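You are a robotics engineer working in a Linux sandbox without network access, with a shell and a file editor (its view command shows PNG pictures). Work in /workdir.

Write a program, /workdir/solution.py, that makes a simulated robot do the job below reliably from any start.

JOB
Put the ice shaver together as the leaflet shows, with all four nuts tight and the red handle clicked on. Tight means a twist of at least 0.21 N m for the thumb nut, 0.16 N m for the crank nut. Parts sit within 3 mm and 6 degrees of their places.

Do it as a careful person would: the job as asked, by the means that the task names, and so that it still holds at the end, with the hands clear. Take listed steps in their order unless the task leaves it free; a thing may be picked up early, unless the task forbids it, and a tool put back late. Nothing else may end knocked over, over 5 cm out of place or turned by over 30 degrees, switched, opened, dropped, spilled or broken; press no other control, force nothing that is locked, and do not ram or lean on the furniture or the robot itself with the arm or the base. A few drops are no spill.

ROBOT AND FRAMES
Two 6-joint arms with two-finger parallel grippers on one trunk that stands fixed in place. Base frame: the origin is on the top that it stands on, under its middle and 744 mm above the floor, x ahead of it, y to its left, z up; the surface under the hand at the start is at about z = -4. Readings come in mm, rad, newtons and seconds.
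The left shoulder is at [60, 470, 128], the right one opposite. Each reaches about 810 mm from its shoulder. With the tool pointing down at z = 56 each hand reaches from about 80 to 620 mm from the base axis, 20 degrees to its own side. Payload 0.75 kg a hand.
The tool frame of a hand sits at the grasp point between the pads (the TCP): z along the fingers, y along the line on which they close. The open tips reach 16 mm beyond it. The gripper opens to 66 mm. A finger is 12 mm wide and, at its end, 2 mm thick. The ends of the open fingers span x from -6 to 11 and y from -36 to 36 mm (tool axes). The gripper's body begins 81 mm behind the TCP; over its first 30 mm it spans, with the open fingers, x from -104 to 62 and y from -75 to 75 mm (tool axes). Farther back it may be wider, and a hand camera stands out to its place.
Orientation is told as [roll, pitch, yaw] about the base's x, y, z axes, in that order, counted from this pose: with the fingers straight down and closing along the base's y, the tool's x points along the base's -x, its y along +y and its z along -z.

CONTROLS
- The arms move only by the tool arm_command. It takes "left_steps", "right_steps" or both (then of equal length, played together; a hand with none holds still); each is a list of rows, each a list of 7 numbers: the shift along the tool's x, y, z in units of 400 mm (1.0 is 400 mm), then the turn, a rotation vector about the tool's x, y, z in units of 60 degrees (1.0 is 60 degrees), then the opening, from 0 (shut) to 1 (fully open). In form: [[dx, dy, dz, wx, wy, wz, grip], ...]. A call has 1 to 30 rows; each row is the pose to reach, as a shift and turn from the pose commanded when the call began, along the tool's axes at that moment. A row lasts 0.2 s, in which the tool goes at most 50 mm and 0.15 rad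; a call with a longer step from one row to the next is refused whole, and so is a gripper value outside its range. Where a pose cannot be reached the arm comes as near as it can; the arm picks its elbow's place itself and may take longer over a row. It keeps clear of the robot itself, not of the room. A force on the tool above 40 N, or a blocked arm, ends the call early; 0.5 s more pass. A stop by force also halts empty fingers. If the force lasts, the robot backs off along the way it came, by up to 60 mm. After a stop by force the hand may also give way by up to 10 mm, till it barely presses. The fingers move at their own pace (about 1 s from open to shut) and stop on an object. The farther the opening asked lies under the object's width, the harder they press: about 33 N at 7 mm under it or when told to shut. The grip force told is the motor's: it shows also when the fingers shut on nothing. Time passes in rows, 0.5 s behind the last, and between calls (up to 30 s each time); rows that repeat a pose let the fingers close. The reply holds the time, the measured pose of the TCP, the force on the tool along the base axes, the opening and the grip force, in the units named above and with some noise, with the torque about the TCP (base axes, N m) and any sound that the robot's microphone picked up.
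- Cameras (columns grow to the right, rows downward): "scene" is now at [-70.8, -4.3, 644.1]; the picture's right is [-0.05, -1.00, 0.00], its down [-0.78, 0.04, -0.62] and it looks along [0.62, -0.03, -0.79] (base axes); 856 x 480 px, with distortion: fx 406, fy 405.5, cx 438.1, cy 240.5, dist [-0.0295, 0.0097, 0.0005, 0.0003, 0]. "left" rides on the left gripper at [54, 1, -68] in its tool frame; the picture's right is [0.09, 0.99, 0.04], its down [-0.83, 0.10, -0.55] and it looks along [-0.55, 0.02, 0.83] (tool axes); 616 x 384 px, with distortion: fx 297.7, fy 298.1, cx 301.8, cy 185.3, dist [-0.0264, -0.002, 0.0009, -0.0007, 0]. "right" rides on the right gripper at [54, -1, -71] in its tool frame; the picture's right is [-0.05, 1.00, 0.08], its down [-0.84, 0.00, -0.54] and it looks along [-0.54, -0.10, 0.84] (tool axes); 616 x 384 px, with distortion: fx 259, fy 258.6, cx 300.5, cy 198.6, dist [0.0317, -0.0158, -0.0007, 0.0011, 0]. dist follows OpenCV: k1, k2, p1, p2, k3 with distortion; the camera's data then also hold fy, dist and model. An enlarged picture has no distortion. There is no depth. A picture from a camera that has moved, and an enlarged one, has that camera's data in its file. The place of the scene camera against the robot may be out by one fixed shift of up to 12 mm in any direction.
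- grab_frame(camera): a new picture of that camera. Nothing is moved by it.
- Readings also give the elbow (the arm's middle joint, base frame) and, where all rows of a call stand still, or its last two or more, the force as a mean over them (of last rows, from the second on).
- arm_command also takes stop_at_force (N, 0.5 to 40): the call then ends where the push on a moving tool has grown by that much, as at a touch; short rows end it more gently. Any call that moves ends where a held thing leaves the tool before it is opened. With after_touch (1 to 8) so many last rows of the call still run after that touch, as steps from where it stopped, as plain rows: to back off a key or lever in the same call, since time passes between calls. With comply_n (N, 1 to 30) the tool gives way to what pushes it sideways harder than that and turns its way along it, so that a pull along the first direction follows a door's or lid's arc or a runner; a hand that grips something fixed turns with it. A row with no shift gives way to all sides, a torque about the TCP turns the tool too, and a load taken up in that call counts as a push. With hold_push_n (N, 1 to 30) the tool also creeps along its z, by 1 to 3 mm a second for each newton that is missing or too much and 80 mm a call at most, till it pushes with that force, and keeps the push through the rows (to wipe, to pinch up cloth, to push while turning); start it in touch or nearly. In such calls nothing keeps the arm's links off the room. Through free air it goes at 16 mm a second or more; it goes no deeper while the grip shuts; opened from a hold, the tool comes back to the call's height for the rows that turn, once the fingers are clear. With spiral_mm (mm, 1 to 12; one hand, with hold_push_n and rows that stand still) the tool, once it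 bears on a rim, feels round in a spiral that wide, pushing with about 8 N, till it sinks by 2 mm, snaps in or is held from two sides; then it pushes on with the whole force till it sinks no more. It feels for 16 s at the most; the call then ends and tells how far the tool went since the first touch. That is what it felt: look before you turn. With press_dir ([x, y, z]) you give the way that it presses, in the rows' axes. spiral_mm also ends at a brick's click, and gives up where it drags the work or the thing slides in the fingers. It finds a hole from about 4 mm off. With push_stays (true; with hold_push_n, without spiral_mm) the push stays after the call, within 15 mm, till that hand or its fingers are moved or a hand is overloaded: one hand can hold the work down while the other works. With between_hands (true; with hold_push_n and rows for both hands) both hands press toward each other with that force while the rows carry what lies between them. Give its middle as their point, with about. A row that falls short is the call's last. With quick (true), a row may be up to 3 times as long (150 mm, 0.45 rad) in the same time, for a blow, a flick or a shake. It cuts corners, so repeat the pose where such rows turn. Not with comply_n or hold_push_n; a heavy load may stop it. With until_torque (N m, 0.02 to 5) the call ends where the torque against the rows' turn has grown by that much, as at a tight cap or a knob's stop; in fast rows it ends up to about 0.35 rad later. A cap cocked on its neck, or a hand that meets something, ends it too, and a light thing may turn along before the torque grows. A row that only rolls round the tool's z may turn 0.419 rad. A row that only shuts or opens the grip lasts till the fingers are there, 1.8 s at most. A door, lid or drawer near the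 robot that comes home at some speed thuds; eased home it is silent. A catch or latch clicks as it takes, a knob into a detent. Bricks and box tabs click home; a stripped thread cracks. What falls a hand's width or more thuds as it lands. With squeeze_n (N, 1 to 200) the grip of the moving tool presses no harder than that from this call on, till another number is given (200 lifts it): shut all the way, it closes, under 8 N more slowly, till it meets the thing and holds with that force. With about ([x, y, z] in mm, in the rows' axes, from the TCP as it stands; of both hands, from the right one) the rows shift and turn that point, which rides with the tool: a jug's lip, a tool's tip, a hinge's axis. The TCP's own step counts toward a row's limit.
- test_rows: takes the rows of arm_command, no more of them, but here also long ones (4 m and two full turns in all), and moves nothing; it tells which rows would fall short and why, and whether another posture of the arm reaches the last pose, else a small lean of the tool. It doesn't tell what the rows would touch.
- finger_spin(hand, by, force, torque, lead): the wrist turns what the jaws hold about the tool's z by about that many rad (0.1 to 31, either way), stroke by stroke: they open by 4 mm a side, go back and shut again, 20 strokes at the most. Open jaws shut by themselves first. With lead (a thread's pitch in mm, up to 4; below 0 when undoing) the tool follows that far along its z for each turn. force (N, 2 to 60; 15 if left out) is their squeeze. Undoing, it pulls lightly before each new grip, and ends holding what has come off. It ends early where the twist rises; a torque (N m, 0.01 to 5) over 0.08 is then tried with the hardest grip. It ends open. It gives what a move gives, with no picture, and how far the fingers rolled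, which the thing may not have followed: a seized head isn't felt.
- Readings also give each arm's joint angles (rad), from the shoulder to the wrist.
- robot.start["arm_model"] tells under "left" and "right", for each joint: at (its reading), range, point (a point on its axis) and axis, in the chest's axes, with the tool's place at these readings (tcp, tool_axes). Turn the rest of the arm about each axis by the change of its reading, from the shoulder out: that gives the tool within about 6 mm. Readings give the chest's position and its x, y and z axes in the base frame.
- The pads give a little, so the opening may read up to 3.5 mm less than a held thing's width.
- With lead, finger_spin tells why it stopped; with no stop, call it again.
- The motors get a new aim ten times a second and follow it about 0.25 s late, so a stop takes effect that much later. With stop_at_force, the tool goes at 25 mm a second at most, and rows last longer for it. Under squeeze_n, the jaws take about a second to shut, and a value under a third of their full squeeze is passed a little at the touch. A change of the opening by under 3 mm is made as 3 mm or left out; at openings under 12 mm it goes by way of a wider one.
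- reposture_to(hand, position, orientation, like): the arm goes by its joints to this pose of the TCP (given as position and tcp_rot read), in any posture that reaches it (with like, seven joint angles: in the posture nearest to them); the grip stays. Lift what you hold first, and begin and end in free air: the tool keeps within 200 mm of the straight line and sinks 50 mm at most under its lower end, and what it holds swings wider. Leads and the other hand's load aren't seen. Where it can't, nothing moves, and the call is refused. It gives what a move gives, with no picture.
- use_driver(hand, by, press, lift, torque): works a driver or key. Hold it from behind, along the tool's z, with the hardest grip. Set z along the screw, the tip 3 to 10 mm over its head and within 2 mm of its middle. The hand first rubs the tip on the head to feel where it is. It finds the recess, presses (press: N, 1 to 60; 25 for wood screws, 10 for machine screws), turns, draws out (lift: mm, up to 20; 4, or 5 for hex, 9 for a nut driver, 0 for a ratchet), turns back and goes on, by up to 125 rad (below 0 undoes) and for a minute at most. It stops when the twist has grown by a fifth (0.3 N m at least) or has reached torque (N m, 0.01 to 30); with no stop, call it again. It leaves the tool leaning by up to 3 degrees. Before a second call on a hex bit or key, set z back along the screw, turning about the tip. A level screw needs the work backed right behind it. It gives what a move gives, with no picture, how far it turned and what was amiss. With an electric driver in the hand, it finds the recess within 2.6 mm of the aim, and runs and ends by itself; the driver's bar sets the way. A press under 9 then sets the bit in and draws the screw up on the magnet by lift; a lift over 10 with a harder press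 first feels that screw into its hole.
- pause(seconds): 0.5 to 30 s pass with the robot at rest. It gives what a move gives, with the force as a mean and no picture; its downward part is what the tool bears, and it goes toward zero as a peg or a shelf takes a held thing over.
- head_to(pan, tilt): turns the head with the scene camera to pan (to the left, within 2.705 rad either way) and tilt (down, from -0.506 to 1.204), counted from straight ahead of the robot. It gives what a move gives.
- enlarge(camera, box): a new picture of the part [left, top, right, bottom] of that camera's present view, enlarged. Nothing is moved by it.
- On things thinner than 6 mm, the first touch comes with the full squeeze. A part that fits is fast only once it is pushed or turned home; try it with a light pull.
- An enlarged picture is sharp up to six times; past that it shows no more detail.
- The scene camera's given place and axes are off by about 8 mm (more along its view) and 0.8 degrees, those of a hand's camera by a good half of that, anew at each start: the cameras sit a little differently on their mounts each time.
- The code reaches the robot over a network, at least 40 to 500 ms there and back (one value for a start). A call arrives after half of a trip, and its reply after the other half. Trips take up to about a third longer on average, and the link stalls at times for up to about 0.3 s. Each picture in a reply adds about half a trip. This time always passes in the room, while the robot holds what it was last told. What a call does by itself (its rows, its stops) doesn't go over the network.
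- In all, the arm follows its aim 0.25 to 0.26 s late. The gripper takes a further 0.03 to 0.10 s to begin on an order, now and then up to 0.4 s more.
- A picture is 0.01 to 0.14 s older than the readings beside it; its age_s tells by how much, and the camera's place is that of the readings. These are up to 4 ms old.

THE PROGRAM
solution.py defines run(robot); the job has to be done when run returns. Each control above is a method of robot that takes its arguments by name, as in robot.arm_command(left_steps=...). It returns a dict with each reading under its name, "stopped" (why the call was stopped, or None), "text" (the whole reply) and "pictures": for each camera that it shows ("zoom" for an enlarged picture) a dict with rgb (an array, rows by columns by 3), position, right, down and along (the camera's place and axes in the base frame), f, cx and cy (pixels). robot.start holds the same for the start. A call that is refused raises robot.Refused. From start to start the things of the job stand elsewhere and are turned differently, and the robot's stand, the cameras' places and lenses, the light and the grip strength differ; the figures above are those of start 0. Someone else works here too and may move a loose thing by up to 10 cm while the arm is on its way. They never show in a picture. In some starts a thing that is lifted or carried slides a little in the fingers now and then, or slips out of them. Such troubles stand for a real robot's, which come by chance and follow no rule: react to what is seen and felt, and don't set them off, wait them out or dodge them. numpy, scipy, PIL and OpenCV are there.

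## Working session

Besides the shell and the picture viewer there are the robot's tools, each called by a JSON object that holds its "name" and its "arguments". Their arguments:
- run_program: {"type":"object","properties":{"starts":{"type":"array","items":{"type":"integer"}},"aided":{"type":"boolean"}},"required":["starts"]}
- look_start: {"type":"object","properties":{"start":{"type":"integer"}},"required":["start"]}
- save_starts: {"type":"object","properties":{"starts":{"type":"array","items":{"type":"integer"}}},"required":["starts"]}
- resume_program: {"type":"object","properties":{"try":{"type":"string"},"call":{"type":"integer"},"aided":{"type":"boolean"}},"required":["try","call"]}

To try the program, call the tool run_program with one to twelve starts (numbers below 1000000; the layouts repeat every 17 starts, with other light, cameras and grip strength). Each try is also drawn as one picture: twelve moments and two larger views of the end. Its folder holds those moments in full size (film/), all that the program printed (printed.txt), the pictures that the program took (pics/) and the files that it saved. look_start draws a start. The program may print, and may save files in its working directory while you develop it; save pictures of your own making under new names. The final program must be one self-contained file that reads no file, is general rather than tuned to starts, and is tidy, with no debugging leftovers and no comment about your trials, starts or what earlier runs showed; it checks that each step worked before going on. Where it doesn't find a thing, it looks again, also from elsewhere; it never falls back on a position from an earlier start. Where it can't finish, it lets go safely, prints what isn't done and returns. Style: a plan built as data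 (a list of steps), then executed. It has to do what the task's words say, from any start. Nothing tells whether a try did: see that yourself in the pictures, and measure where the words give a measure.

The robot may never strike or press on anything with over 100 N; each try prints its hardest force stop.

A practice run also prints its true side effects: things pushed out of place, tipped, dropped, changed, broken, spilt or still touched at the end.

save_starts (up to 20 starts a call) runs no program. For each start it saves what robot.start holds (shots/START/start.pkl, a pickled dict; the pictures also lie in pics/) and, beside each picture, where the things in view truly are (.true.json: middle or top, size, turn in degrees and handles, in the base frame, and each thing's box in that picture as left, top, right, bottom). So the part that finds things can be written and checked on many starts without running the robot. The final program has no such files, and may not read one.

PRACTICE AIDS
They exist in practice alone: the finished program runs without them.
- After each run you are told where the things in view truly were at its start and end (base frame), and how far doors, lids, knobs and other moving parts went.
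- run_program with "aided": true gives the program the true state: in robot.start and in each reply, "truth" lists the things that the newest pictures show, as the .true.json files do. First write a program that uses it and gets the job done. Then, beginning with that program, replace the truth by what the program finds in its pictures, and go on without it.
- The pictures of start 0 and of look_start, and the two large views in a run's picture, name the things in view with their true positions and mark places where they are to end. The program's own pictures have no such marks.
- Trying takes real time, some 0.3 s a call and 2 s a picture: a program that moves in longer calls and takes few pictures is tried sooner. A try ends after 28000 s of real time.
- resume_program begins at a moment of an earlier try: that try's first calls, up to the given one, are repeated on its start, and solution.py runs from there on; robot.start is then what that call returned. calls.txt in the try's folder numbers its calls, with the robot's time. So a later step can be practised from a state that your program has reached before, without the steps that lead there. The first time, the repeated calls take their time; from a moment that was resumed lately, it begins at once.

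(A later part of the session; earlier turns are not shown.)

```bash
cd /workdir; cat src/70_fitter.py | sed -n 1,420p
```

```text
# ---------------------------------------------------------------- handling

# Where room is short the fingers open less, go less deep, and at last may graze a neighbour.
Care = namedtuple("Care", "margin shallow room")
CARES = (Care(6, 0, 1.5), Care(3.5, 0, 1.5), Care(3.5, 3.5, 1), Care(2.5, 2, -3))

Grasp = namedtuple("Grasp", "hand tilt side pick_yaw put_yaw care goal", defaults=(CARES[0], None))
Stroke = namedtuple("Stroke", "tilt first last")
Pinch = namedtuple("Pinch", "q force")
YAWS = np.radians(np.arange(-180, 180, 15))


def heading(part):
    """Where the top of a lying part points."""
    return np.arctan2(part.T[1, 2], part.T[0, 2])


def holding_pose(part, at, yaw, tilt, side=1):
    """The tool pose, facing along yaw, that holds a part whose foot is at a point."""
    waist = at + part.T[:3, :3] @ part.waist
    if part.fallen:
        return tool_pose(waist, yaw + part.lying * wrap(heading(part) - yaw, np.pi), tilt) @ pose(UP * 5)
    tip = (6.5 * np.tan(tilt), side * part.hold.offset * part.size, 4 * np.sin(tilt))
    return tool_pose(carry(upright(waist, yaw), tip), yaw, tilt)


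def gripped(part, T, side=1):
    """How a part sits in the tool, once the fingers have closed on it at the pose T."""
    part = copy(part)
    part.T = inverse(T) @ part.T
    if part.strayed:
        part.point_along(part.T[:3, 2] * (1, 0, 1))
    part.T[1, 3] = -side * part.hold.offset * part.size
    return part.T


def carrying_pose(part, goal, yaw):
    """The tool pose, facing about along yaw, at which the held part is at goal."""
    T = goal @ inverse(part.T)
    twist = wrap(facing(T) - yaw)
    if part.looks.period:
        twist -= wrap(twist, np.radians(part.looks.period))
    return twisted(T, carry(goal, part.waist), twist)


def opening_for(part, margin):
    return min(part.hold.width * part.size + 2 * margin, OPEN)


def cheapest(options):
    cost, grasp = min(options, key=lambda option: option[0], default=(np.inf, None))
    note(False, "choose", cost, grasp and (grasp.hand.side, np.degrees([grasp.tilt, grasp.pick_yaw, grasp.put_yaw]), grasp.care))
    return grasp if np.isfinite(cost) else None


class Fitter(Cell):
    """Takes parts and fits them to the shaver."""

    LEAD = 1.25 / (2 * np.pi)

    def __init__(self, robot):
        super().__init__(robot)
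        self.mounted, self.grasp, self.shunned = {}, None, []
        self.pinch, self.snaps = None, 0

    def seat(self, place, gate=None):
        """Where a part belongs, lined up with what it has to pass at a gate."""
        height = self.bench.fitted(place.support).to_world((*place.at, place.height))[2]
        kind, above = gate or (place.gates[-1][0], 0)
        guide = self.bench.fitted(kind)
        x, y, _ = guide.to_world((*place.at, (height - guide.p[2]) / guide.size + above))
        return upright((x, y, height), yaw_of(self.bench.base.T) + place.yaw)

    def holds(self, hand, part):
        width = part.hold.width * part.size
        return hand.opening == 0 and max(width - 4.5, 0.7) < hand.width < width + 3.5

    def look_in_hand(self, hand, guide=None):
        """Measures how the held part lies in the fingers, and the shaver against it."""
        part, others = hand.held, []
        if not self.holds(hand, part):
            raise Trouble(f"the {part.kind} has left the hand")
        if guide and guide is not self.bench.base:
            lean = 0.008 if guide.kind in LEANING else 1e-4
            others.append(Loose(guide, [0.4, 0.4, 0.2, lean, lean, 0.01 if guide.looks.period else 1e-4]))
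        views = self.pictures(hand, part.p)
        pinch = Frame(pose(FINGERTIP), hand)
        rock = span(0.1, 0.025) if part.hold.offset else 0
        swivel = span(0.15, 0.025) if part.looks.period else 0
        ranges = [span(3, 1.5), 0, np.arange(-3, 8, 1.5), rock, span(0.3, 0.03), swivel]
        lean = 0.008 if "nut" in part.kind else 0.03
        spread = [1.2, 0.5, 1.2, lean, lean, 0.03 if part.looks.period else 0.003]
        part.attach(pinch)
        try:
            seen = self.adjust(views, part, pinch, spread, ranges, others)
        finally:
            part.attach(hand)
        note(seen.max() < 0.42, "held", part.kind, seen)
        if seen.max() < self.SEEN:
            raise Trouble(f"the {part.kind} is not seen in the hand")

    # choosing a grasp

    def stance(self, hand, part, T, rise, care=None):
        """How awkward it is to come down by rise to the tool pose T, to let a part go or to take it with some care.

        It is infinite where it cannot be done.
        """
        low, high = hand.joints_for(T), hand.joints_for(raised(T, rise))
        if not (hand.linkage.allows(low) and hand.linkage.allows(high)) or high[2] < 0.42 or abs(low[5]) > 2.7:
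            return np.inf
        points = gripper_points(*(opening_for(part, margin) for margin in ((care.margin, 1) if care else (4,))))
        room = min(self.clearance(hand, points, raised(T, height), [part] + self.other(hand).bodies)
                   for height in (0, rise / 2, rise))
        least = (care or CARES[0]).room
        spare = min(room - least, self.bench.height_over(carry(T, PALM_POINTS)) - 5)
        if (spare < 0 or self.post.gap(carry(hand.linkage.forward(low), points)) < 0
                or any(body.gap(carry(T, points)) < min(least, 0.5) for body in self.bench.fixtures)):
            return np.inf
        folded = low[2] > 2.42
        return 12 / (spare + 1.5) + 8 * max(0.8 - high[2], 0) + (4 if folded else 0.3) * abs(low[5]) + abs(low[3])

    def taking(self, hand, part, at, yaws, tilt, side, care):
        """How awkward it is to take a part at a point, facing along each yaw; ways that have failed count as worse."""
        shunned = sum((6 if abs(tilt - failed.tilt) > 0.3 else 10) * np.cos(yaws - failed.pick_yaw) ** 4
                      for where, failed in self.shunned if norm(where - at) < 15)
        poses = [raised(holding_pose(part, at, yaw, tilt, side), care.shallow) for yaw in yaws]
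        return 0.7 * np.array([self.stance(hand, part, T, 24, care) for T in poses]) + shunned

    def choose(self, hand, part, start, goal, rise, care):
        """The least awkward grasp with which this hand can take a standing part at start and put it at goal, or None."""
        period = np.radians(part.looks.period)
        askew = yaw_of(start) - yaw_of(goal) if period else 0.0
        options = []
        for tilt, side in product(np.radians(np.arange(0, part.hold.tilt + 1, 10)), (1, -1) if part.hold.offset else (1,)):
            pick = self.taking(hand, part, start[:3, 3], YAWS + askew, tilt, side, care)
            if np.isfinite(pick).any():
                put = [self.stance(hand, part, holding_pose(part, goal[:3, 3], yaw, tilt, side), rise) for yaw in YAWS]
                cost = pick[:, None] + put + 3 * tilt
                if period:
                    cost[np.abs(wrap(YAWS[:, None] - YAWS, period)) > 0.01] = np.inf
                i, j = np.unravel_index(cost.argmin(), cost.shape)
                options.append((cost[i, j], Grasp(hand, tilt, side, YAWS[i] + askew, YAWS[j], care, goal)))
        return cheapest(options)

    def choose_turn(self, part, spots, lean, care):
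        """The least awkward grasp with which a fallen part can be turned to this lean and put on a spot, or None."""
        angle, options = max(lean_of(part.T) - lean, 0), []
        for hand, sense, tilt in product(self.hands, (1, -1), np.radians(span(50, 5))):
            yaws = np.array([heading(part) + np.pi * (sense < 0)]) if part.lying else YAWS
            pick = self.taking(hand, part, part.p, yaws, tilt, 1, care)
            if np.isfinite(pick).any():
                pick_yaw = yaws[pick.argmin()]
                held = gripped(part, raised(holding_pose(part, part.p, pick_yaw, tilt), care.shallow))
                points = carry(held, part.shape.corners * part.size)
                R = (tool_pose(UP, 0, tilt + sense * angle) @ held)[:3, :3]
                foot = UP * part.overhang(R) - R @ part.waist * (1, 1, 0)
                for spot, yaw in product(spots, YAWS[::2]):
                    goal = upright(spot, yaw) @ pose(foot, R)
                    put = self.stance(hand, part, goal @ inverse(held), 35)
                    if np.isfinite(put) and self.clearance(hand, points, goal @ inverse(held), [part]) > 12:
                        options.append((pick.min() + put + abs(tilt), Grasp(hand, tilt, 1, pick_yaw, yaw, care, goal)))
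        return cheapest(options)

    # taking and putting down

    def pick(self, part, grasp):
        hand = grasp.hand

        def goal(height):
            return raised(holding_pose(part, part.p, grasp.pick_yaw, grasp.tilt, grasp.side), height + grasp.care.shallow)

        if self.watcher is hand:
            self.watcher = None
        if not self.watcher or self.clearance(hand, PALM_POINTS, goal(100), self.bench.parts + [self.post]) < 55:
            self.park(self.other(hand))
        hand.grip(opening_for(part, grasp.care.margin))
        self.travel(hand, self.within_reach(hand, goal(55)))
        self.look_at(hand, part, search=True)
        self.shunned.append((part.p, grasp))
        hand.glide(goal(21))
        self.look_at(hand, part)
        hand.line_to(goal(0), 6)
        note(hand.above(goal(0)) > 2, "at grasp", part.kind, hand.above(goal(0)), step_between(goal(0), hand.T) * DEG)
        if hand.above(goal(0)) > 2:
            hand.dip(goal(0), FINGERTIP)
        if hand.above(goal(0)) > 2.5:
            raise Trouble(f"the fingers met something beside the {part.kind}")
        hand.trim(goal(0), FINGERTIP, 1.2)
        hand.grip(0)
        note(False, "gripped", hand.width, part.hold.width * part.size, hand.reply[hand.side + "_grip_force"])
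        if not self.holds(hand, part):
            raise Trouble(f"the fingers missed the {part.kind}")
        part.T, part.parent, part.strayed = gripped(part, hand.T, grasp.side), hand, False
        hand.held, self.grasp = part, grasp
        self.shunned.pop()
        self.lift(hand, 30)
        self.look_in_hand(hand)

    def release(self, hand, parent=None):
        part, hand.held = hand.held, None
        part.attach(parent)
        self.back_off(hand, part)

    def back_off(self, hand, part):
        hand.ease()
        hand.grip(opening_for(part, 4))
        self.lift(hand, max(part.to_world(part.shape.corners)[:, 2]) + 25 - carry(hand.T, FINGERTIP)[2])

    def spots(self, ys=(0, -40, 40, -80, 80)):
        """Bare places on the table between the arms, the roomiest first."""
        bodies = self.bench.parts + self.bench.trays + [self.post]
        spots = [np.array([x, y, self.bench.table]) for x, y in product((125, 145, 165), ys)]
        rooms = [min(body.gap([spot + UP * 10]) for body in bodies) for spot in spots]
        for room, spot in sorted(zip(rooms, spots), key=lambda item: abs(item[1][1]) - item[0]):
            if room > 40 and self.bench.is_bare(spot):
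                yield spot

    def set_down(self, hand, goal, yaw):
        """Puts the held part on the table."""
        part = hand.held
        self.travel(hand, raised(carrying_pose(part, goal, yaw), 35))
        self.look_in_hand(hand)
        hand.glide(raised(carrying_pose(part, goal, yaw), 7))
        for _ in range(3):
            if hand.above(carrying_pose(part, goal, yaw)) > 1:
                hand.dip(raised(carrying_pose(part, goal, yaw), -2), part.T[:3, 3])
        note(abs(part.p[2] - goal[2, 3]) > 1.5, "set down", part.p - goal[:3, 3], lean_of(part.world()) * 57.3, tr(hand.robot, part.kind))
        self.release(hand)
        if part.fallen:
            self.bench.parts.remove(part)
            self.recover(afresh=False)
        else:
            part.T = upright((*part.p[:2], goal[2, 3]), yaw_of(part.T))

    def stand_up(self, part):
        """Turns a fallen part as far toward upright as one grasp allows, or at least brings it into the open."""
        self.clear_hands()
        spots = [spot for y in (0, -90, 90, -180, 180) for spot in islice(self.spots([y]), 1)]
        leans = [lean for lean in np.radians(part.hold.drops) if -0.15 < lean_of(part.T) - lean < 2]
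        for care, lean in product(CARES, leans):
            grasp = self.choose_turn(part, spots, lean, care)
            if grasp:
                note(True, "stand up", part.kind, lean_of(part.T) * 57.3, lean * 57.3, grasp.goal[:3, 3])
                self.pick(part, grasp)
                return self.set_down(grasp.hand, grasp.goal, grasp.put_yaw)
        raise Trouble(f"the fallen {part.kind} is out of reach")

    def standing(self, kind):
        """The loose parts of a kind that stand upright; where there is none, one is looked for and stood up."""
        for _ in range(5):
            if not self.bench.loose(kind):
                self.look_for(kind)
            parts = [part for part in self.bench.loose(kind) if not part.fallen]
            if parts:
                return sorted(parts, key=lambda part: norm(part.p))
            self.stand_up(self.bench.loose(kind)[0])
        raise Trouble(f"the {kind} does not stand up")

    def fetch(self, place):
        """Takes a part for this place with a hand that can fit it, passing it across the table if need be."""
        parts = self.standing(place.kind)
        seat, rise = raised(self.seat(place), place.rest + 3), self.headroom(place) - place.rest - 3
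        for care, part in product(CARES, [part for part in parts if self.at_shaver(part.p)] or parts):
            for hand in self.hands:
                grasp = self.choose(hand, part, part.T, seat, rise, care)
                if grasp:
                    return self.pick(part, grasp)
            for spot in self.spots():
                for giver, yaw in product(self.hands[::-1], (0, 1.5, -1.5) if part.looks.period else (0,)):
                    between = upright(spot, yaw_of(part.T) + yaw)
                    first = self.choose(giver, part, part.T, between, 35, care)
                    second = first and self.choose(self.other(giver), part, between, seat, rise, CARES[0])
                    if second:
                        self.park(second.hand)
                        self.pick(part, first)
                        self.set_down(giver, between, first.put_yaw)
                        return self.pick(part, second)
        raise Trouble(f"the {place.kind} is out of reach")

    # fitting

    def headroom(self, place):
        """How far over its seat a part is brought first."""
        return place.gates[0][1] * self.bench.size + 25

    def work_down(self, hand, goal, within=2.0):
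        """Lowers the held part a short way, wiggling it if it catches. Tells how far it stays over the goal."""
        point = hand.held.T[:3, 3]
        hand.dip(goal, point)
        for depth in (2.5, 4.5):
            if hand.above(goal, point) > within:
                note(True, "caught", hand.held.kind, hand.above(goal, point), carry(hand.T, point) - carry(goal, point), hand.force)
                hand.wiggle(goal, point, depth)
                hand.dip(goal, point)
        return hand.above(goal, point)

    def insert(self, place):
        """Brings the held part down to its seat, lining it up before each narrow place."""
        hand = self.grasp.hand
        part, size = hand.held, self.bench.size

        def goal(gate, height):
            return raised(carrying_pose(part, self.seat(place, gate), self.grasp.put_yaw), height)

        def slide(gate, height):
            """Goes down in stages, so that a jam shows before it is forced."""
            now = hand.above(goal(gate, 0))
            for stage in np.linspace(now, height, int(abs(now - height) / 20) + 2)[1:]:
                hand.line_to(goal(gate, stage), 7)
                if hand.above(goal(gate, stage)) > 5 and self.work_down(hand, goal(gate, stage), 3) > 3.5:
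                    raise Trouble(f"the {part.kind} jams")

        def enter(gate):
            for _ in range(4):
                slide(gate, gate[1] * size + 7)
                for _ in range(3):
                    hand.trim(goal(gate, 0), part.T[:3, 3])
                    self.look_in_hand(hand, self.bench.fitted(gate[0]))
                    miss = part.p - self.seat(place, gate)[:3, 3]
                    note(False, "over the gate", gate, miss, lean_of(part.world()) * 57.3)
                    askew = norm(turn_vector(inverse(hand.T) @ goal(gate, 0))) > 0.04
                    if askew or miss[2] < gate[1] * size + 1:
                        hand.line_to(goal(gate, gate[1] * size + 7), 7)
                    elif norm(miss[:2]) < 0.7:
                        break
                if self.work_down(hand, goal(gate, max(gate[1] - 7, place.rest) * size)) < place.play + 0.5:
                    return
            raise Trouble(f"the {part.kind} does not go in")

        over = self.within_reach(hand, goal(place.gates[0], self.headroom(place)))
        top = max(other.to_world(other.shape.corners)[:, 2].max() for other in self.bench.shaver())
        clear = max(top + 15 - carry(over, part.T[:3, 3])[2], 0)
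        self.travel(hand, self.within_reach(hand, raised(over, clear)))
        self.watch(self.other(hand))
        self.look_in_hand(hand)
        hand.line_to(self.within_reach(hand, goal(place.gates[0], self.headroom(place) - 4)))
        for gate in place.gates:
            enter(gate)
        rest = place.rest * size
        if hand.above(goal(None, rest)) > 12:
            slide(None, rest + 6)
            hand.trim(goal(None, 0), part.T[:3, 3], 0.8)
        for _ in range(3):
            self.work_down(hand, goal(None, rest - 1), place.play + 1)
            self.look_in_hand(hand)
            miss = part.p - self.seat(place)[:3, 3]
            note(abs(miss[2] - rest) > 1.2, "down", part.kind, miss, lean_of(part.world()) * 57.3)
            if miss[2] < rest + place.play:
                return
        raise Trouble(f"the {part.kind} does not go home")

    def inspect(self, hand, place, part):
        """Measures a part on the shaver, and tells how far it is over its seat."""
        spread = [1, 1, 1.5, 0.03, 0.03, 0.03 if part.looks.period else 1e-4]
        if "nut" in part.kind:
            spread = [0.4, 0.4, 1.5, 1e-4, 1e-4, 1e-4]
        views = self.pictures(hand, part.middle)
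        seen = self.adjust(views, part, part, spread, [span(3, 1.5), span(3, 1.5), span(10, 1.0), 0, 0, 0])
        miss, lean = part.p - self.seat(place)[:3, 3], lean_of(part.world())
        note(False, "inspect", part.kind, seen, miss, lean * 57.3)
        sway = 2 if place.support in LEANING else 1
        if (seen.max() < self.SEEN or norm(miss[:2]) > 2.8 * sway or lean > 0.06 + 0.03 * sway
                or miss[2] > place.rest * part.size + place.play + 0.5):
            note(True, "inspect", part.kind, seen, miss, lean * 57.3)
            del self.mounted[place]
            part.attach(None)
            raise Trouble(f"the {part.kind} does not sit right")
        if part.kind not in LEANING:
            part.T = upright(part.T[:3, 3] + part.T[:3, 2] * (1, 1, 0) * part.shape.ball[0][2], yaw_of(part.T))
        return miss[2]

    def look_in_place(self, place):
        """Counts a part that went missing as fitted, if it is seen in its place."""
        self.make_way(self.right)
        part = Part(place.kind, raised(self.seat(place), place.rest), self.bench.size)
        views = self.pictures(self.right, part.middle)[1:]
        sights = [(view, [part], [part, *hiders]) for view, _, hiders in self.sights(views)]
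        part.T = likeliest(sights, part.T, [span(3, 1.5), span(3, 1.5), span(5, 1.0), 0, 0, 0])[0] @ part.T
        fit(sights, [part.sliding(1, 1.5)])
        note(True, "in place?", place.kind, self.seen(views, part), part.looks_right(views))
        if self.seen(views, part).max() > self.bench.PLAIN and part.looks_right(views):
            part.attach(self.bench.base)
            self.bench.parts.append(part)
            self.mounted[place] = part

    def mount(self, place):
        """Takes a part and puts it in its place."""
        empty = not any(hand.held for hand in self.hands)
        if place not in self.mounted and empty and self.grasp and self.bench.missing(place.kind):
            self.look_in_place(place)
        if place not in self.mounted:
            if empty:
                self.fetch(place)
            self.snaps = sum(hand.snaps for hand in self.hands)
            self.insert(place)
            hand = self.grasp.hand
            if place.finish:
                place.finish(self, hand, place)
            self.mounted[place] = hand.held
            self.release(hand, self.bench.base)
        self.inspect(self.grasp.hand, place, self.mounted[place])

    # pressing

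    def press_home(self, place, top, gap):
        """Presses on the top of a push-fit part with both fingertips, gap apart, until it is home."""
        hand, part = self.right, self.mounted[place]
        way = part.p - hand.linkage.shoulder
        points = gripper_points(gap * part.size)

        def goal(height):
            T = tool_pose(self.seat(place)[:3, 3] + UP * (top * part.size + height), yaw, tilt)
            return T @ pose(FINGERTIP - corner)

        self.make_way(hand)
        for tilt, aside in product(np.radians([0, 10, 20, 30, 40]), (0, 0.5, -0.5)):
            yaw, corner = np.arctan2(way[1], way[0]) + aside, FINGERTIP + (5 * (tilt > 0), 0, 0)
            high = hand.joints_for(goal(35))
            if hand.linkage.allows(high) and high[2] > 0.5 and self.clearance(hand, points, goal(2), [part]) > 1:
```

```bash
cd /workdir; cat src/70_fitter.py | sed -n 420,690p; cat src/80_plan.py
```

```text
            if hand.linkage.allows(high) and high[2] > 0.5 and self.clearance(hand, points, goal(2), [part]) > 1:
                break
        else:
            raise Trouble(f"the {part.kind} is out of reach")
        hand.grip(gap * part.size + 8)
        self.travel(hand, self.within_reach(hand, goal(30)))
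        height = self.inspect(hand, place, part)
        hand.line_to(goal(height + 5), 7)
        hand.trim(goal(0), corner, 0.8)
        hand.grip(gap * part.size)
        hand.dip(goal(height), corner)
        drift = np.zeros(3)
        for force in range(3, 61, 3):
            target = goal(hand.above(goal(0), corner) - 1.5)
            hand.press(pose(-drift) @ target, corner, force)
            drift += (carry(hand.T, corner) - carry(target, corner)) * (0.5, 0.5, 0)
            height = hand.above(goal(0), corner)
            note(False, "press", force, carry(hand.T, corner) - carry(goal(0), corner), hand.force)
            if height < -5 or hand.force[2] > (24 if height < 1 else 32):
                break
        hand.ease()
        self.lift(hand, 25)
        if self.inspect(hand, place, part) > 1.5:
            raise Trouble(f"the {part.kind} does not go home")

    # screwing

    def on_thread(self, part):
        return "nut" in part.kind and any(other.gap([part.p + UP]) < 0 for other in self.bench.shaver())

    def can_hold(self, hand, part, T):
        q = hand.joints_for(raised(T, 10))
        room = self.clearance(hand, gripper_points(opening_for(part, 4)), T, [part])
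        return hand.linkage.allows(q) and hand.linkage.allows(hand.joints_for(T)) and q[2] > 0.5 and room > 1

    def stroke_for(self, hand, part, at):
        """The most upright long stroke with which this hand can turn a nut."""
        way = at - hand.linkage.shoulder
        yaws = np.arctan2(way[1], way[0]) + span(2.6, 0.1)
        for least, tilt in product((18, 8), np.radians(np.arange(0, 43, 6))):
            runs, count = label([self.can_hold(hand, part, holding_pose(part, at, yaw, tilt)) for yaw in yaws])
            run = max((yaws[runs == k + 1] for k in range(count)), key=len, default=[])
            if len(run) > least and hand.linkage.allows(hand.joints_for(holding_pose(part, at + UP * 35, run.mean(), tilt))):
                return Stroke(tilt, run[-1], run[0])
        raise Trouble(f"the {part.kind} cannot be turned")

    def twist(self, hand, axis, start, angle, drop=0.0, push=0.0):
        """Turns the tool from the pose start clockwise about an upright axis."""
        count = int(abs(angle) / (0.25 if lean_of(start) > np.pi - 0.07 else 0.12)) + 1
        poses = [twisted(start, axis, angle * share, drop * share) for share in np.arange(1, count + 1) / count]
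        dwell = [start, start] if push else []
        hand.follow([hand.bearing(hand.joints_for(T), FINGERTIP, push) for T in dwell + poses], quick=True)
        return poses[-1]

    def start_thread(self, hand, place):
        """Gives the held nut a first part of a turn."""
        axis = self.seat(place)[:3, 3]
        for angle in (2.0, 1.5, 1.0, 0.5):
            if all(self.can_hold(hand, hand.held, twisted(hand.T, axis, share * angle)) for share in (0.3, 0.6, 1)):
                self.twist(hand, axis, hand.T, angle, self.LEAD * angle + 1)
                return

    def tighten(self, hand, axis, T, angle, torque, push):
        """Turns a nut by up to angle with a firm grip, feeling after each small step. Tells the most twist it felt."""
        readings, felt = [], [0.0]
        for _ in range(4):
            T, angle = self.twist(hand, axis, T, 0.04), angle - 0.04
            readings.append(hand.twisting())
        idle = np.mean(readings)
        hand.grip(0)
        while angle > 0 and felt[-1] < torque and len(felt) < 60:
            if self.pinch:
                self.lean_on_crank()
            step = np.clip((torque + idle - readings[-1]) / 3, 0.03, 0.1)
            T, angle = self.twist(hand, axis, T, step, 0, push), angle - step
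            readings.append(hand.twisting())
            felt.append(np.median(readings[-3:]) - idle)
            note(False, "felt", angle, readings[-1] - idle, idle, *((self.pinch.force, hand.reply["left_wrist_force"][2]) if self.pinch else ()))
        return max(felt)

    def screw(self, place, torque, push=0.0, overrun=0.0):
        """Runs a nut down to its seat in quick strokes, bearing on it by push, then tightens it by feel.

        Where the thread may turn along, the quick strokes go on by the angle overrun. Where the fingers slip
        before the torque is reached, four fifths of it, felt in two strokes, will do.
        """
        hand, part = self.right, self.mounted[place]
        self.make_way(hand)
        stroke = self.stroke_for(hand, part, self.seat(place)[:3, 3])
        whole, expected, firm = stroke.first - stroke.last, np.inf, 0
        note(False, "stroke", np.degrees(stroke))

        def grip_at(yaw):
            return holding_pose(part, np.r_[self.seat(place)[:2, 3], part.p[2]], yaw, stroke.tilt)

        hand.grip(opening_for(part, 4))
        self.travel(hand, self.within_reach(hand, raised(grip_at(stroke.first - whole / 2), 32)))
        self.inspect(hand, place, part)
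        hand.line_to(grip_at(stroke.first - whole / 2), 7)
        for _ in range(int(80 / whole) + 3):
            hand.ease()
            hand.grip(opening_for(part, 4))
            angle = wrap(stroke.first - facing(hand.T) - 2.8) + 2.8
            self.twist(hand, self.seat(place)[:3, 3], grip_at(stroke.first - angle), -angle)
            height = self.inspect(hand, place, part)
            if height > max(expected, 0) + 2.5:
                break
            axis, start = self.seat(place)[:3, 3], grip_at(stroke.first)
            hand.trim(start, FINGERTIP, 1.2)
            free = max(height - 0.5, 0) / self.LEAD
            angle = min(whole, free + overrun)
            if angle > min(1.2, 0.9 * whole) and not firm:
                hand.grip(0, 200 if push else 8)
                self.twist(hand, axis, start, angle, self.LEAD * angle, push)
                part.T = raised(part.T, -self.LEAD * min(angle, free))
                overrun -= max(angle - free, 0)
            else:
                felt = self.tighten(hand, axis, start, whole, torque, 0.7 * push)
                firm += felt > 0.8 * torque
                if felt >= torque or firm == 2:
                    self.back_off(hand, part)
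                    if self.inspect(hand, place, part) < 2.5:
                        return
                    break
            expected = min(expected, height) - 0.6 * self.LEAD * angle
        raise Trouble(f"the {part.kind} does not come tight")

    # the crank

    def find_crank(self, hand):
        """Finds which way the crank points, since it turns freely with the shaft."""
        crank = self.bench.fitted("crank")
        views, start, tries = self.pictures(hand, crank.p), crank.T, []
        for angle in span(np.pi, 0.035):
            crank.T = twisted(start, start[:3, 3], angle)
            tries.append((self.seen(views, crank, 3.0).sum(), crank.T))
        crank.T = max(tries, key=lambda item: item[0])[1]
        ranges = [0, 0, 0, 0, span(0.06, 0.02), span(0.06, 0.02)]
        seen = self.adjust(views, crank, crank, [0.5, 0.5, 0.1, 0.01, 0.02, 0.03], ranges)
        note(False, "crank", seen, yaw_of(crank.world()) * 57.3, lean_of(crank.world()) * 57.3, tr(hand.robot, "k arm"))
        if seen.max() < self.SEEN:
            raise Trouble("the crank is not seen")
        return crank

    def pinch_handle(self):
        """Takes the handle and the crank under it between the level fingers of the left hand."""
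        hand, handle, crank = self.left, self.bench.fitted("handle"), self.bench.fitted("crank")
        points, way = gripper_points(OPEN), handle.p - hand.linkage.shoulder

        def goal(back):
            T = tool_pose(crank.to_world((*PIN, 28)), yaw, np.pi / 2)
            return pose(carry(T, FINGERTIP), T[:3, :3] @ turn(UP * roll)) @ pose((-2, 0, -4 - back))

        self.park(self.right)
        for roll, aside in product((np.pi / 2, -np.pi / 2), (-0.6, -0.75, -0.9, -0.45, -0.3, 0.45, 0.6)):
            yaw = np.arctan2(way[1], way[0]) + aside
            if all(hand.linkage.allows(hand.joints_for(goal(back)))
                   and self.clearance(hand, points, goal(back), [crank, handle]) > 10 for back in (0, 70)):
                break
        else:
            raise Trouble("the handle is out of reach")
        hand.grip(OPEN)
        self.watcher = None
        self.travel(hand, goal(70))
        self.localise(hand)
        handle.attach(crank)
        self.find_crank(hand)
        hand.line_to(goal(32), 6)
        self.find_crank(hand)
        self.pinch = Pinch(hand.q, 0.0)
        hand.line_to(goal(0), 6)
        for _ in range(2):
            miss = hand.p - goal(0)[:3, 3]
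            note(False, "at handle", miss)
            if norm(miss) > 2:
                hand.line_to(pose(-0.3 * miss) @ goal(0), 3)
        hand.grip(0)
        note(False, "pinched", hand.width / handle.size, hand.reply["left_grip_force"])
        self.pinch, self.watcher = Pinch(hand.q, 0.0), hand
        if abs(hand.width - 50.5 * handle.size) > 4:
            raise Trouble("the fingers missed the handle")

    def click_handle(self):
        """Squeezes the handle onto the crank, which is too loosely borne to be pressed on."""
        self.pinch_handle()
        if sum(hand.snaps for hand in self.hands) == self.snaps:
            raise Trouble("the handle does not click")

    def lean_on_crank(self):
        """Leans a little harder on the handle, toward the foot of the shaft, so that the crank binds on the shaft."""
        self.pinch = Pinch(self.pinch.q, min(self.pinch.force + 0.7, 26))
        way = unit(self.bench.fitted("pusher").p + UP * 8 - self.left.p)
        self.left.push(self.pinch.q, way * self.pinch.force)

    def let_go_of_crank(self):
        hand = self.left
        hand.ease()
        hand.grip(OPEN)
        hand.line_to(hand.T @ pose((0, 0, -60)), 8)
        self.pinch = None

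    def screw_crank_nut(self, place, torque, crank_place):
        """Tightens the nut on the loose shaft with the handle held, and leaves the crank pointing the right way."""
        if not self.pinch:
            self.pinch_handle()
        self.screw(place, torque, 14, 6 * np.pi)
        self.left.ease()
        crank = self.find_crank(self.right)
        astray = wrap(yaw_of(crank.world()) - yaw_of(self.seat(crank_place)))
        if 0.03 < abs(astray) < 0.5:
            self.left.line_to(twisted(self.left.T, crank.p, astray), 3)
        self.let_go_of_crank()

    # setbacks and the end

    def put_aside(self, hand):
        """Stands the held part on a bare place of the table."""
        part = hand.held
        for spot, aside in product(list(islice(self.spots(), 4)), (0, 0.5, -0.5)):
            way = spot - hand.linkage.shoulder
            yaw = np.arctan2(way[1], way[0]) + aside
            T = carrying_pose(part, upright(spot), yaw)
            if np.isfinite(self.stance(hand, part, T, 35)):
                return self.set_down(hand, upright(spot), yaw)
        raise Trouble(f"there is no room for the {part.kind}")

    def clear_hands(self):
        """Takes both hands away from the work; what is held firmly and not yet fitted is kept."""
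        for hand in self.hands:
            if hand.held and (not self.holds(hand, hand.held) or self.on_thread(hand.held)):
                self.bench.parts.remove(hand.held)
                hand.held = None
            hand.ease()
            if not hand.held and hand.opening == 0:
                hand.grip(hand.width + 9)
        if self.pinch:
            self.let_go_of_crank()
        for hand in sorted(self.hands, key=lambda hand: hand is not self.watcher):
            self.park(hand)

    def recover(self, afresh):
        """Frees the hands and finds everything again; afresh, a held part is also put down to be taken anew."""
        self.clear_hands()
        if self.bench.homes:
            self.bench.review(self.left.bodies + self.right.bodies)
        for hand in self.hands:
            if hand.held and hand.held.fallen:
                self.set_down(hand, self.grasp.goal, self.grasp.put_yaw)
            elif hand.held and afresh:
                self.put_aside(hand)
                self.park(hand)

    def stand_back(self):
        """Clears the hands and makes sure that the shaver still stands as it was built."""
        self.clear_hands()
        view = self.bench.head.close(self.bench.base.p + UP * 130, (230, 130))
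        for kind in ("head", "crank", "crank nut", "handle"):
            part = self.bench.fitted(kind)
            fit(self.sights([view], [part]), [Loose(part, [1.5, 1.5, 0.5, 0.02, 0.02, 0.05])], (7, 4, 2))
            note(True, "end", kind, self.seen([view], part), lean_of(part.world()) * 57.3)
            if self.seen([view], part)[0] < 0.25:
                raise Trouble(f"the {kind} is not seen in its place")


# ---------------------------------------------------------------- the plan

# A part sits at a height over its support. On its way down it passes gates: (what guides it, height over the seat).
# It comes to rest that far over the seat, or higher by its play, and may get a finishing move before it is let go.
Place = namedtuple("Place", "kind at support height gates rest play finish yaw", defaults=(0, 2, None, 0.0))
Step = namedtuple("Step", "name action arguments")

AXIS = (0.0, 0.0)
LEGS = [Place("leg", at, "base", 15, (("base", 102),)) for at in RODS]
THUMB_NUTS = [Place("thumb nut", at, "deck", 8, (("base", 14),), 6.5, 5, Fitter.start_thread) for at in RODS]
CUP = Place("cup", AXIS, "base", 16.3, (("base", 4),))
DECK = Place("deck", AXIS, "base", 95, (("base", 22),))
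DISC = Place("disc", AXIS, "deck", 8, (("deck", 18),))
CHAMBER = Place("chamber", AXIS, "disc", 3, (("deck", 15),))
PUSHER = Place("pusher", AXIS, "disc", 8.6, (("chamber", 56), ("chamber", 48)))
HEAD = Place("head", AXIS, "chamber", 55.2, (("pusher", 64), ("chamber", 7)))
BUSH = Place("bush", AXIS, "head", 9, (("pusher", 55), ("pusher", 26), ("head", 13)), 10)
CRANK = Place("crank", AXIS, "pusher", 84, (("pusher", 29), ("pusher", 18)), yaw=np.radians(-120))
HANDLE = Place("handle", PIN, "crank", 10, (("crank", 18),), 1)
CRANK_NUT = Place("crank nut", AXIS, "pusher", 104.4, (("pusher", 9),), 5.5, 3)

# The twists to be felt lie over the 0.21 and 0.16 N m that are asked, by the noise of the reading and,
# for the crank nut, by what its collar loses on the crank.
THUMB_TWIST = 0.31
CRANK_TWIST = 0.45
TRIES = 8

PLAN = [
    Step("find the parts", Fitter.get_bearings, ()),
    Step("put the cup into the base", Fitter.mount, (CUP,)),
    *[Step(f"put leg {n} over its rod", Fitter.mount, (leg,)) for n, leg in enumerate(LEGS, 1)],
    Step("put the deck onto the legs", Fitter.mount, (DECK,)),
    *[step for n, nut in enumerate(THUMB_NUTS, 1) for step in (
        Step(f"put thumb nut {n} onto its rod", Fitter.mount, (nut,)),
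        Step(f"tighten thumb nut {n}", Fitter.screw, (nut, THUMB_TWIST)))],
    Step("put the grating disc into the deck", Fitter.mount, (DISC,)),
    Step("put the chamber onto the disc", Fitter.mount, (CHAMBER,)),
    Step("put the pusher into the chamber", Fitter.mount, (PUSHER,)),
    Step("put the head onto the chamber", Fitter.mount, (HEAD,)),
    Step("put the bush into the head", Fitter.mount, (BUSH,)),
    Step("press the bush home", Fitter.press_home, (BUSH, 23, 20)),
    Step("put the crank onto the shaft", Fitter.mount, (CRANK,)),
    Step("put the crank nut onto the shaft", Fitter.mount, (CRANK_NUT,)),
    Step("put the handle onto the crank", Fitter.mount, (HANDLE,)),
    Step("click the handle on", Fitter.click_handle, ()),
    Step("tighten the crank nut", Fitter.screw_crank_nut, (CRANK_NUT, CRANK_TWIST, CRANK)),
    Step("take the hands clear and look the shaver over", Fitter.stand_back, ()),
]


def attempt(fitter, step):
    """Carries out a step, looking again after each setback. Tells whether it got done."""
    for setbacks in range(TRIES):
        try:
            if setbacks:
                fitter.recover(afresh=setbacks % 2 == 0)
            step.action(fitter, *step.arguments)
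            keep(fitter, step.name)
            return True
        except Exception as trouble:
            print(f"{step.name}: {trouble}")
            note(True, "TROUBLE", step.name, repr(trouble)[:200].replace("Trouble(", ""), [f.name for f in traceback.extract_tb(trouble.__traceback__)][1:], keep(fitter, "trouble"))
    return False


def run(robot):
    fitter, steps = Fitter(robot), list(PLAN)
    while steps and attempt(fitter, steps[0]):
        steps.pop(0)
    if steps:
        attempt(fitter, Step("let go safely", Fitter.recover, (True,)))
        print("Not done:", "; ".join(step.name for step in steps))
    else:
        print("The ice shaver is put together.")
```

```bash
cd /workdir; cat src/40_arms.py
```

```text
# ---------------------------------------------------------------- arms

class Trouble(Exception):
    """Something did not go as planned."""


class Camera(Frame):
    def __init__(self, robot, name, T, parent=None):
        super().__init__(T, parent)
        self.robot, self.name = robot, name
        self.picture = robot.start["pictures"][name]
        self.lens = View(self.picture, self)

    def wide(self):
        self.picture = self.robot.grab_frame(camera=self.name)["pictures"][self.name]
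        return View(self.picture, self)

    def close(self, centre, half):
        """An enlarged view that spans about half (mm, across and down) to each side of a point."""
        limits = self.lens.limits
        half = np.clip(np.divide(half, self.lens.pixel_size(centre)), 20, limits / 2)
        middle = np.clip(self.lens.project(centre), half, limits - half)
        reply = self.robot.enlarge(camera=self.name, box=np.r_[middle - half, middle + half].round().tolist())
        self.picture = reply["pictures"]["zoom"]
        return View(self.picture, self)


class Linkage:
    """An arm's joints: swing, lean of the upper arm, elbow bend, forearm roll, wrist bend and tool roll."""

    AXES = np.eye(3)[[2, 1, 1, 2, 1, 2]]
    LOW = np.array([-2.0, -0.6, 0.25, -2.6, 0.25, -3.0])
    HIGH = np.array([2.0, 1.37, 2.8, 2.6, 2.17, 3.0])
    SOFTNESS = np.array([0, 2.1, 2.0, 10, 10, 0]) / 1000

    def __init__(self, start, side):
        model = start["arm_model"][side]
        shoulder, elbow, wrist = np.array(model["point"], float)[[1, 3, 5]]
        self.shoulder = shoulder + start["chest position"]
        self.upper, self.fore, self.tool = norm(elbow - shoulder), norm(wrist - elbow), norm(model["tcp"] - wrist)

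    def frames(self, q):
        """The tool's pose, and a point on each joint's axis with that axis."""
        p, R, points, axes = self.shoulder, np.eye(3), [], []
        for axis, angle, length in zip(self.AXES, q, (0, self.upper, self.fore, 0, self.tool, 0)):
            points.append(p)
            axes.append(R @ axis)
            R = R @ turn(axis * angle)
            p = p + length * R[:, 2]
        return pose(p, R), np.array(points), np.array(axes)

    def forward(self, q):
        return self.frames(q)[0]

    def joints(self, T):
        d = T[:3, 3] - self.tool * T[:3, 2] - self.shoulder
        bend = np.arccos(np.clip((d @ d - self.upper ** 2 - self.fore ** 2) / (2 * self.upper * self.fore), -1, 1))
        swing = np.arctan2(d[1], d[0])
        lean = np.arctan2(norm(d[:2]), d[2]) - np.arctan2(self.fore * np.sin(bend), self.upper + self.fore * np.cos(bend))
        R = (turn(UP * swing) @ turn((0, lean + bend, 0))).T @ T[:3, :3]
        return np.array([swing, lean, bend, np.arctan2(R[1, 2], R[0, 2]), lean_of(R), np.arctan2(R[2, 1], -R[2, 0])])

    def allows(self, q, spare=0.03):
        """Whether the joints are within range, with the elbow kept off the wall to the right of the bench."""
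        elbow = self.shoulder[1] + self.upper * np.sin(q[1]) * np.sin(q[0])
        return min(*(q - self.LOW), *(self.HIGH - q), (elbow + abs(self.shoulder[1]) + 40) / self.upper) > spare

    def spine(self, q):
        """Points along the middle of the upper arm and the forearm."""
        points = self.frames(q)[1]
        return np.vstack([np.linspace(points[1], points[2], 8), np.linspace(points[2], points[3], 10)])

    def loads(self, q):
        """The torque of the arm's own weight at each joint (N m)."""
        _, points, axes = self.frames(q)
        masses = ((2, (points[1] + points[2]) / 2, 0.8), (3, (points[2] + 2 * points[3]) / 3, 0.75),
                  (5, (points[4] + points[5]) / 2, 0.9))
        across = np.cross(axes, UP)
        return 9.81e-3 * sum(kg * ((at - points) * across).sum(1) * (np.arange(6) < n) for n, at, kg in masses)

    def torques(self, q, point, force):
        """The torque at each joint with which a point of the tool exerts a force (N m)."""
        T, points, axes = self.frames(q)
        return np.cross(axes, carry(T, point) - points) @ force / 1000

    def stiction(self, q):
        """How far each moving joint trails its aim."""
        return np.array([4.0, 2 + 1.3 * self.loads(q)[1], 10.0, 2.4, 4.0, 5.2]) / 1000

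    def command(self, q):
        """The pose to ask for, so that the arm sags to the joints q."""
        return self.forward(q - self.SOFTNESS * self.loads(q))


FINGERTIP = np.array([3.0, 0.0, 15.5])
OPEN = 66.0
LINK = 45.0
FINGER = np.vstack([box((-3, 9), (-0.5, 2.5), (16.3,)), box((-30, 24), (4, 34), (-60,))])
PALM = [box((-30, 24), (-76, 76), (-112, -79)), box((-30, 24), (-62, 62), (-81, -60)),
        box((-105, 20), (-28, 28), (-140, -80)), box((-35, 35), (-38, 38), (-235, -110))]
LENS = box((38, 68), (-15, 15), (-100, -56))


def finger_shape(side):
    shape = Shape().block(FINGER * (1, side, 1))
    outer, far, near = np.array([(8, 1.5, 15.5), (-1.87, -0.15, 15.5), (8, -0.05, 15.5)])
    for ends in ((outer, outer + (6.97, 15.26, -35)), (far, far + (-18.2, 5.05, -50)), (far, near), (near, outer)):
        shape.line(*np.multiply(ends, (1, side, 1)))
    return shape


def cloud(corners, gap):
    """Points that fill a convex solid, about gap apart."""
    share = np.linspace(0, 1, 25)[:, None, None, None]
    points = np.vstack([corners, (corners[:, None] * share + corners * (1 - share)).reshape(-1, 3)])
    return points[np.unique((points // gap), axis=0, return_index=True)[1]]


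FINGER_POINTS = cloud(FINGER, 5)
PALM_POINTS = np.vstack([cloud(corners, 14) for corners in PALM + [LENS]])


def gripper_points(*openings):
    finger = np.vstack([FINGER_POINTS + (0, opening / 2, 0) for opening in openings])
    return np.vstack([finger, finger * (1, -1, 1), PALM_POINTS])


class Hand(Frame):
    """An arm with its gripper, at its true pose: the readings, put right by errors that are learnt from pictures."""

    OFFSETS, SAG, TOOL, STAND, DRIFT, SCALE = *(slice(k, k + 6) for k in range(0, 30, 6)), 30
    SPREAD = np.r_[[0.045] * 6, 1e-4, 0.008, 0.008, 0.03, 0.03, 1e-4, [3] * 3, [0.015] * 3, [8] * 3, [0.015] * 3,
                   [0.7] * 3, [0.003] * 3, 0.025]
    PLAY = np.diag(np.r_[[0.25] * 3, [0.001] * 3] ** 2)

    def __init__(self, robot, side, head):
        super().__init__(np.eye(4))
        self.robot, self.side, self.head = robot, side, head
        self.linkage = Linkage(robot.start, side)
        self.errors, self.covariance = np.zeros(len(self.SPREAD)), np.diag(self.SPREAD ** 2)
        self.mount = inverse(self.told(robot.start)) @ camera_pose(robot.start["pictures"][side])
        self.camera = Camera(robot, side, self.mount.copy(), self)
        self.fingers = [Body(finger_shape(sign), np.eye(4), parent=self) for sign in (1, -1)]
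        palm = Shape()
        for corners in PALM:
            palm.block(corners)
        self.forearm = Body(Shape().solid(LINK, -self.linkage.fore, 30), np.eye(4), parent=self)
        self.bodies = self.fingers + [Body(shape, np.eye(4), parent=self) for shape in (palm, Shape().block(LENS))]
        self.bodies += [self.forearm, Body(Shape().solid(75, -130, 300), pose(self.linkage.shoulder))]
        self.q = self.aim = self.linkage.joints(self.told(robot.start))
        self.opening, self.held, self.aim_known, self.snaps = OPEN, None, True, 0
        self.read(robot.start)

    def told(self, reply):
        R = Rotation.from_euler("xyz", reply[self.side + "_tcp_rot"]).as_matrix()
        return pose(reply[self.side + "_position"], R @ DOWN)

    def read(self, reply):
        self.reply = reply
        self.snaps += any(sound in reply.get("text", "") for sound in ("snap", "click"))
        self.width = reply[self.side + "_grip_width"]
        self.force, self.torque = (np.array(reply[self.side + name], float) for name in ("_wrist_force", "_torque"))
        for finger, sign in zip(self.fingers, (1, -1)):
            finger.T = pose((0, sign * self.width / 2, 0))
        self.moved_to(self.told(reply))

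    def moved_to(self, told):
        q = self.linkage.joints(told)
        kept = np.ones(len(self.errors))
        kept[self.DRIFT] = np.exp(-norm(q - self.q) / 0.6)
        self.errors *= kept
        self.covariance = self.covariance * np.outer(kept, kept) + np.diag((1 - kept ** 2) * self.SPREAD ** 2)
        self.q, self.T = q, self.predict(q, self.errors)
        self.forearm.T = pose(-UP * self.linkage.tool, turn(-UP * q[5]) @ turn((0, -q[4], 0)))

    def predict(self, q, errors):
        arm = self.linkage.forward(q + errors[self.OFFSETS] + errors[self.SAG] * self.linkage.loads(q))
        T = step_pose(errors[self.STAND]) @ arm @ step_pose(errors[self.TOOL] + errors[self.DRIFT])
        T[:3, 3] += errors[self.SCALE] * (carry(T, self.camera.T[:3, 3]) - self.head.p)
        return T

    def joints_for(self, T):
        """The joint readings at which the tool truly has this pose."""
        errors, T = self.errors, T.copy()
        T[:3, 3] -= errors[self.SCALE] / (1 + errors[self.SCALE]) * (carry(T, self.camera.T[:3, 3]) - self.head.p)
        arm = inverse(step_pose(errors[self.STAND])) @ T @ inverse(step_pose(errors[self.TOOL] + errors[self.DRIFT]))
        q = level = self.linkage.joints(arm) - errors[self.OFFSETS]
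        for _ in range(2):
            q = level - errors[self.SAG] * self.linkage.loads(q)
        return q

    def reaches(self, T):
        q = self.joints_for(T)
        return q[2] > 0.33 and self.linkage.allows(q)

    def belief(self):
        """This hand as a loose frame for a fit."""
        self.rates = np.stack([step_between(self.T, self.predict(self.q, self.errors + nudge)) / 1e-5
                               for nudge in np.eye(len(self.errors)) * 1e-5], 1)
        return Loose(self, self.rates @ self.covariance @ self.rates.T + self.PLAY)

    def learn(self, belief):
        """Takes in where a fit has put this hand."""
        gain = self.covariance @ self.rates.T @ belief.weight
        self.errors = self.errors + gain @ step_between(belief.mean, self.T)
        self.covariance = self.covariance - gain @ (np.linalg.inv(belief.weight) - belief.covariance) @ gain.T
        self.errors[self.DRIFT] += step_between(self.predict(self.q, self.errors), self.T)
        self.T = self.predict(self.q, self.errors)

    def view(self, centre=None, half=None):
        view = self.camera.wide() if centre is None else self.camera.close(centre, half)
        self.moved_to(camera_pose(self.camera.picture) @ inverse(self.mount))
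        return view

    def send(self, aims, **options):
        """Plays joint aims as rows."""
        short, limits = [], (45, 0.4 if options.get("quick") else 0.14)
        for before, after in zip([self.aim] + aims, aims):
            step = step_between(self.linkage.command(before), self.linkage.command(after))
            short += list(np.linspace(before, after, int((norm(step.reshape(2, 3)) / limits).max()) + 2)[1:])
        for first in range(0, len(short), 20):
            origin, chunk = self.linkage.command(self.aim), short[first:first + 20]
            steps = np.array([step_between(origin, self.linkage.command(q)) for q in chunk])
            rows = np.c_[steps[:, :3] / 400, steps[:, 3:] / np.radians(60), np.full(len(chunk), self.opening / OPEN)]
            try:
                self.read(self.robot.arm_command(**{self.side + "_steps": rows.tolist()}, **options))
            except self.robot.Refused as refusal:
                raise Trouble(f"the {self.side} arm refused: {refusal}")
            stopped = self.reply["stopped"] or ("short by" in self.reply["text"] and "out of reach")
            if stopped:
                self.aim, self.aim_known = self.q, False
                raise Trouble(f"the {self.side} arm stopped: {stopped}")
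            self.aim = chunk[-1]

    def follow(self, path, **options):
        """Moves the joints along a path, with each aim led by as much as friction holds the joint back."""
        lead, extreme, aims = self.aim - self.q, self.q, []
        for q in path:
            stiction = self.linkage.stiction(q)
            way = np.sign(q - extreme) * (np.abs(q - extreme) > 0.15 * stiction)
            lead = np.where(way != 0, way * stiction, lead)
            extreme = np.where(way != 0, q, extreme)
            aims.append(q + lead)
        self.send(aims, **options)

    def straight(self, goal, pace, start=None):
        """A joint path along a straight line, pace (mm) to a row."""
        start = self.T if start is None else start
        step = step_between(start, goal)
        count = int(max(norm(step[:3]) / pace, norm(step[3:]) / 0.09)) + 1
        return [self.joints_for(start @ step_pose(step * (k + 1) / count)) for k in range(count)]

    def swing(self, start, end):
        """A path on which all joints turn evenly."""
        poses = [self.linkage.forward(q) for q in np.linspace(start, end, 9)]
        steps = np.array([step_between(a, b) for a, b in zip(poses, poses[1:])])
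        count = int(8 * max(norm(steps[:, :3]).max() / 28, norm(steps[:, 3:]).max() / 0.1)) + 1
        return list(np.linspace(start, end, count + 1)[1:])

    def go(self, path):
        if not self.linkage.allows(path[-1], 0):
            raise Trouble(f"the {self.side} arm does not reach there")
        self.follow(path)

    def line_to(self, goal, pace=12.0):
        self.go(self.straight(goal, pace))

    def glide(self, goal, pace=10.0):
        """A slow move in free air, whose end also shows how far the robot's aim is from where it was believed."""
        start, path = self.q, self.straight(goal, pace)
        self.go(path)
        moved = np.abs(self.q - start) > 0.6 * self.linkage.stiction(start)
        self.aim = self.aim + 0.3 * moved * np.clip(self.q - path[-1], -0.012, 0.012)

    def ease(self):
        """Stops pressing on whatever the hand touches."""
        self.send([self.q + 0.2 * np.clip(self.aim - self.q, -0.01, 0.01)])

    def wrist_for(self, q, goal, point):
        """The joints q with the wrist set so that a point of the tool lies plumb over its place in the goal pose."""
        T = self.predict(q, self.errors)
        miss = np.r_[(carry(goal, point) - carry(T, point))[:2], turn_vector(goal @ inverse(T))[2]]
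        told, points, axes = self.linkage.frames(q)
        rates = np.c_[np.cross(axes, carry(told, point) - points)[:, :2], axes[:, 2]][3:].T
        return q + np.r_[0, 0, 0, np.linalg.solve(rates, miss).clip(-0.05, 0.05)]

    def trim(self, goal, point, within=0.5):
        """Lines a point of the tool up with the goal by the wrist, while friction holds the large joints still."""
        for _ in range(4):
            if norm((carry(goal, point) - carry(self.T, point))[:2]) > within:
                aim = self.wrist_for(self.q, goal, point)
                aim += np.clip(aim - self.q, -0.001, 0.001)
                self.send([aim + (0, 0.006, 0, 0, 0, 0), aim])

    def lowered(self, goal, point, depth):
        """The aim that lowers a point of the tool by the shoulder alone, with the wrist keeping it over the goal."""
        shoulder = np.eye(6)[1]
        lean = depth / norm((carry(self.T, point) - self.linkage.shoulder)[:2])
        return self.wrist_for(self.q + shoulder * lean, goal, point) + shoulder * self.linkage.stiction(self.q)

    def above(self, goal, point=FINGERTIP):
        return (carry(self.T, point) - carry(goal, point))[2]

    def dip(self, goal, point):
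        """Lowers a trimmed tool the last few millimetres to the goal."""
        depth = max(self.above(goal, point), 0)
        self.send([self.lowered(goal, point, way) for way in np.linspace(0, depth, int(depth / 4) + 2)])

    def wiggle(self, goal, point, depth):
        """Circles and rocks the tool while it bears down lightly, so that a caught part finds its way."""
        aim, phase = self.lowered(goal, point, depth), np.arange(1, 19) * np.pi / 3
        swell = np.sin(phase / 6) ** 2
        self.send(list(aim + np.c_[np.zeros((18, 3)), 0.016 * np.cos(phase), 0.016 * np.sin(phase),
                                   0.05 * np.sin(1.5 * phase)] * np.sqrt(swell)[:, None]))

    def bearing(self, q, point, force):
        """The joints q, each led by as much as it gives when a point of the tool presses down with that force."""
        return q + self.linkage.SOFTNESS * self.linkage.torques(q, point, -UP * force)

    def press(self, goal, point, force):
        """Presses straight down at the goal."""
        q = self.joints_for(goal)
        aim = self.bearing(q, point, force) + self.linkage.stiction(q) * (0, 0.6, 0.6, 0, 0, 0)
        self.send([(self.aim + aim) / 2, aim, aim])

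    def push(self, q, force):
        """Leans on what the hand holds at the joints q, with a force along the room's axes."""
        torques = self.linkage.torques(q, (0, 0, 0), force)
        self.send([q + self.linkage.SOFTNESS * torques + self.linkage.stiction(q) * np.clip(2 * torques, -1, 1)])

    def twisting(self):
        """The torque against a clockwise turn of the tool."""
        return -self.torque @ self.linkage.forward(self.q)[:3, 2]

    def grip(self, opening, squeeze=200):
        self.opening = float(np.clip(opening, 0, OPEN))
        self.send([self.aim], squeeze_n=squeeze)

    def take_aim(self):
        """After a stop the robot's own aim is unknown; a small move to and fro in free air shows it."""
        if not self.aim_known:
            start, lags = self.aim, []
            for aim in (start + 3 * self.linkage.stiction(start) * (1, -1, -1, -1, 1, 1), start):
                self.send(self.swing(self.aim, aim) + [aim])
                lags.append(self.aim - self.q)
            self.aim, self.aim_known = self.aim - np.mean(lags, 0), True
```

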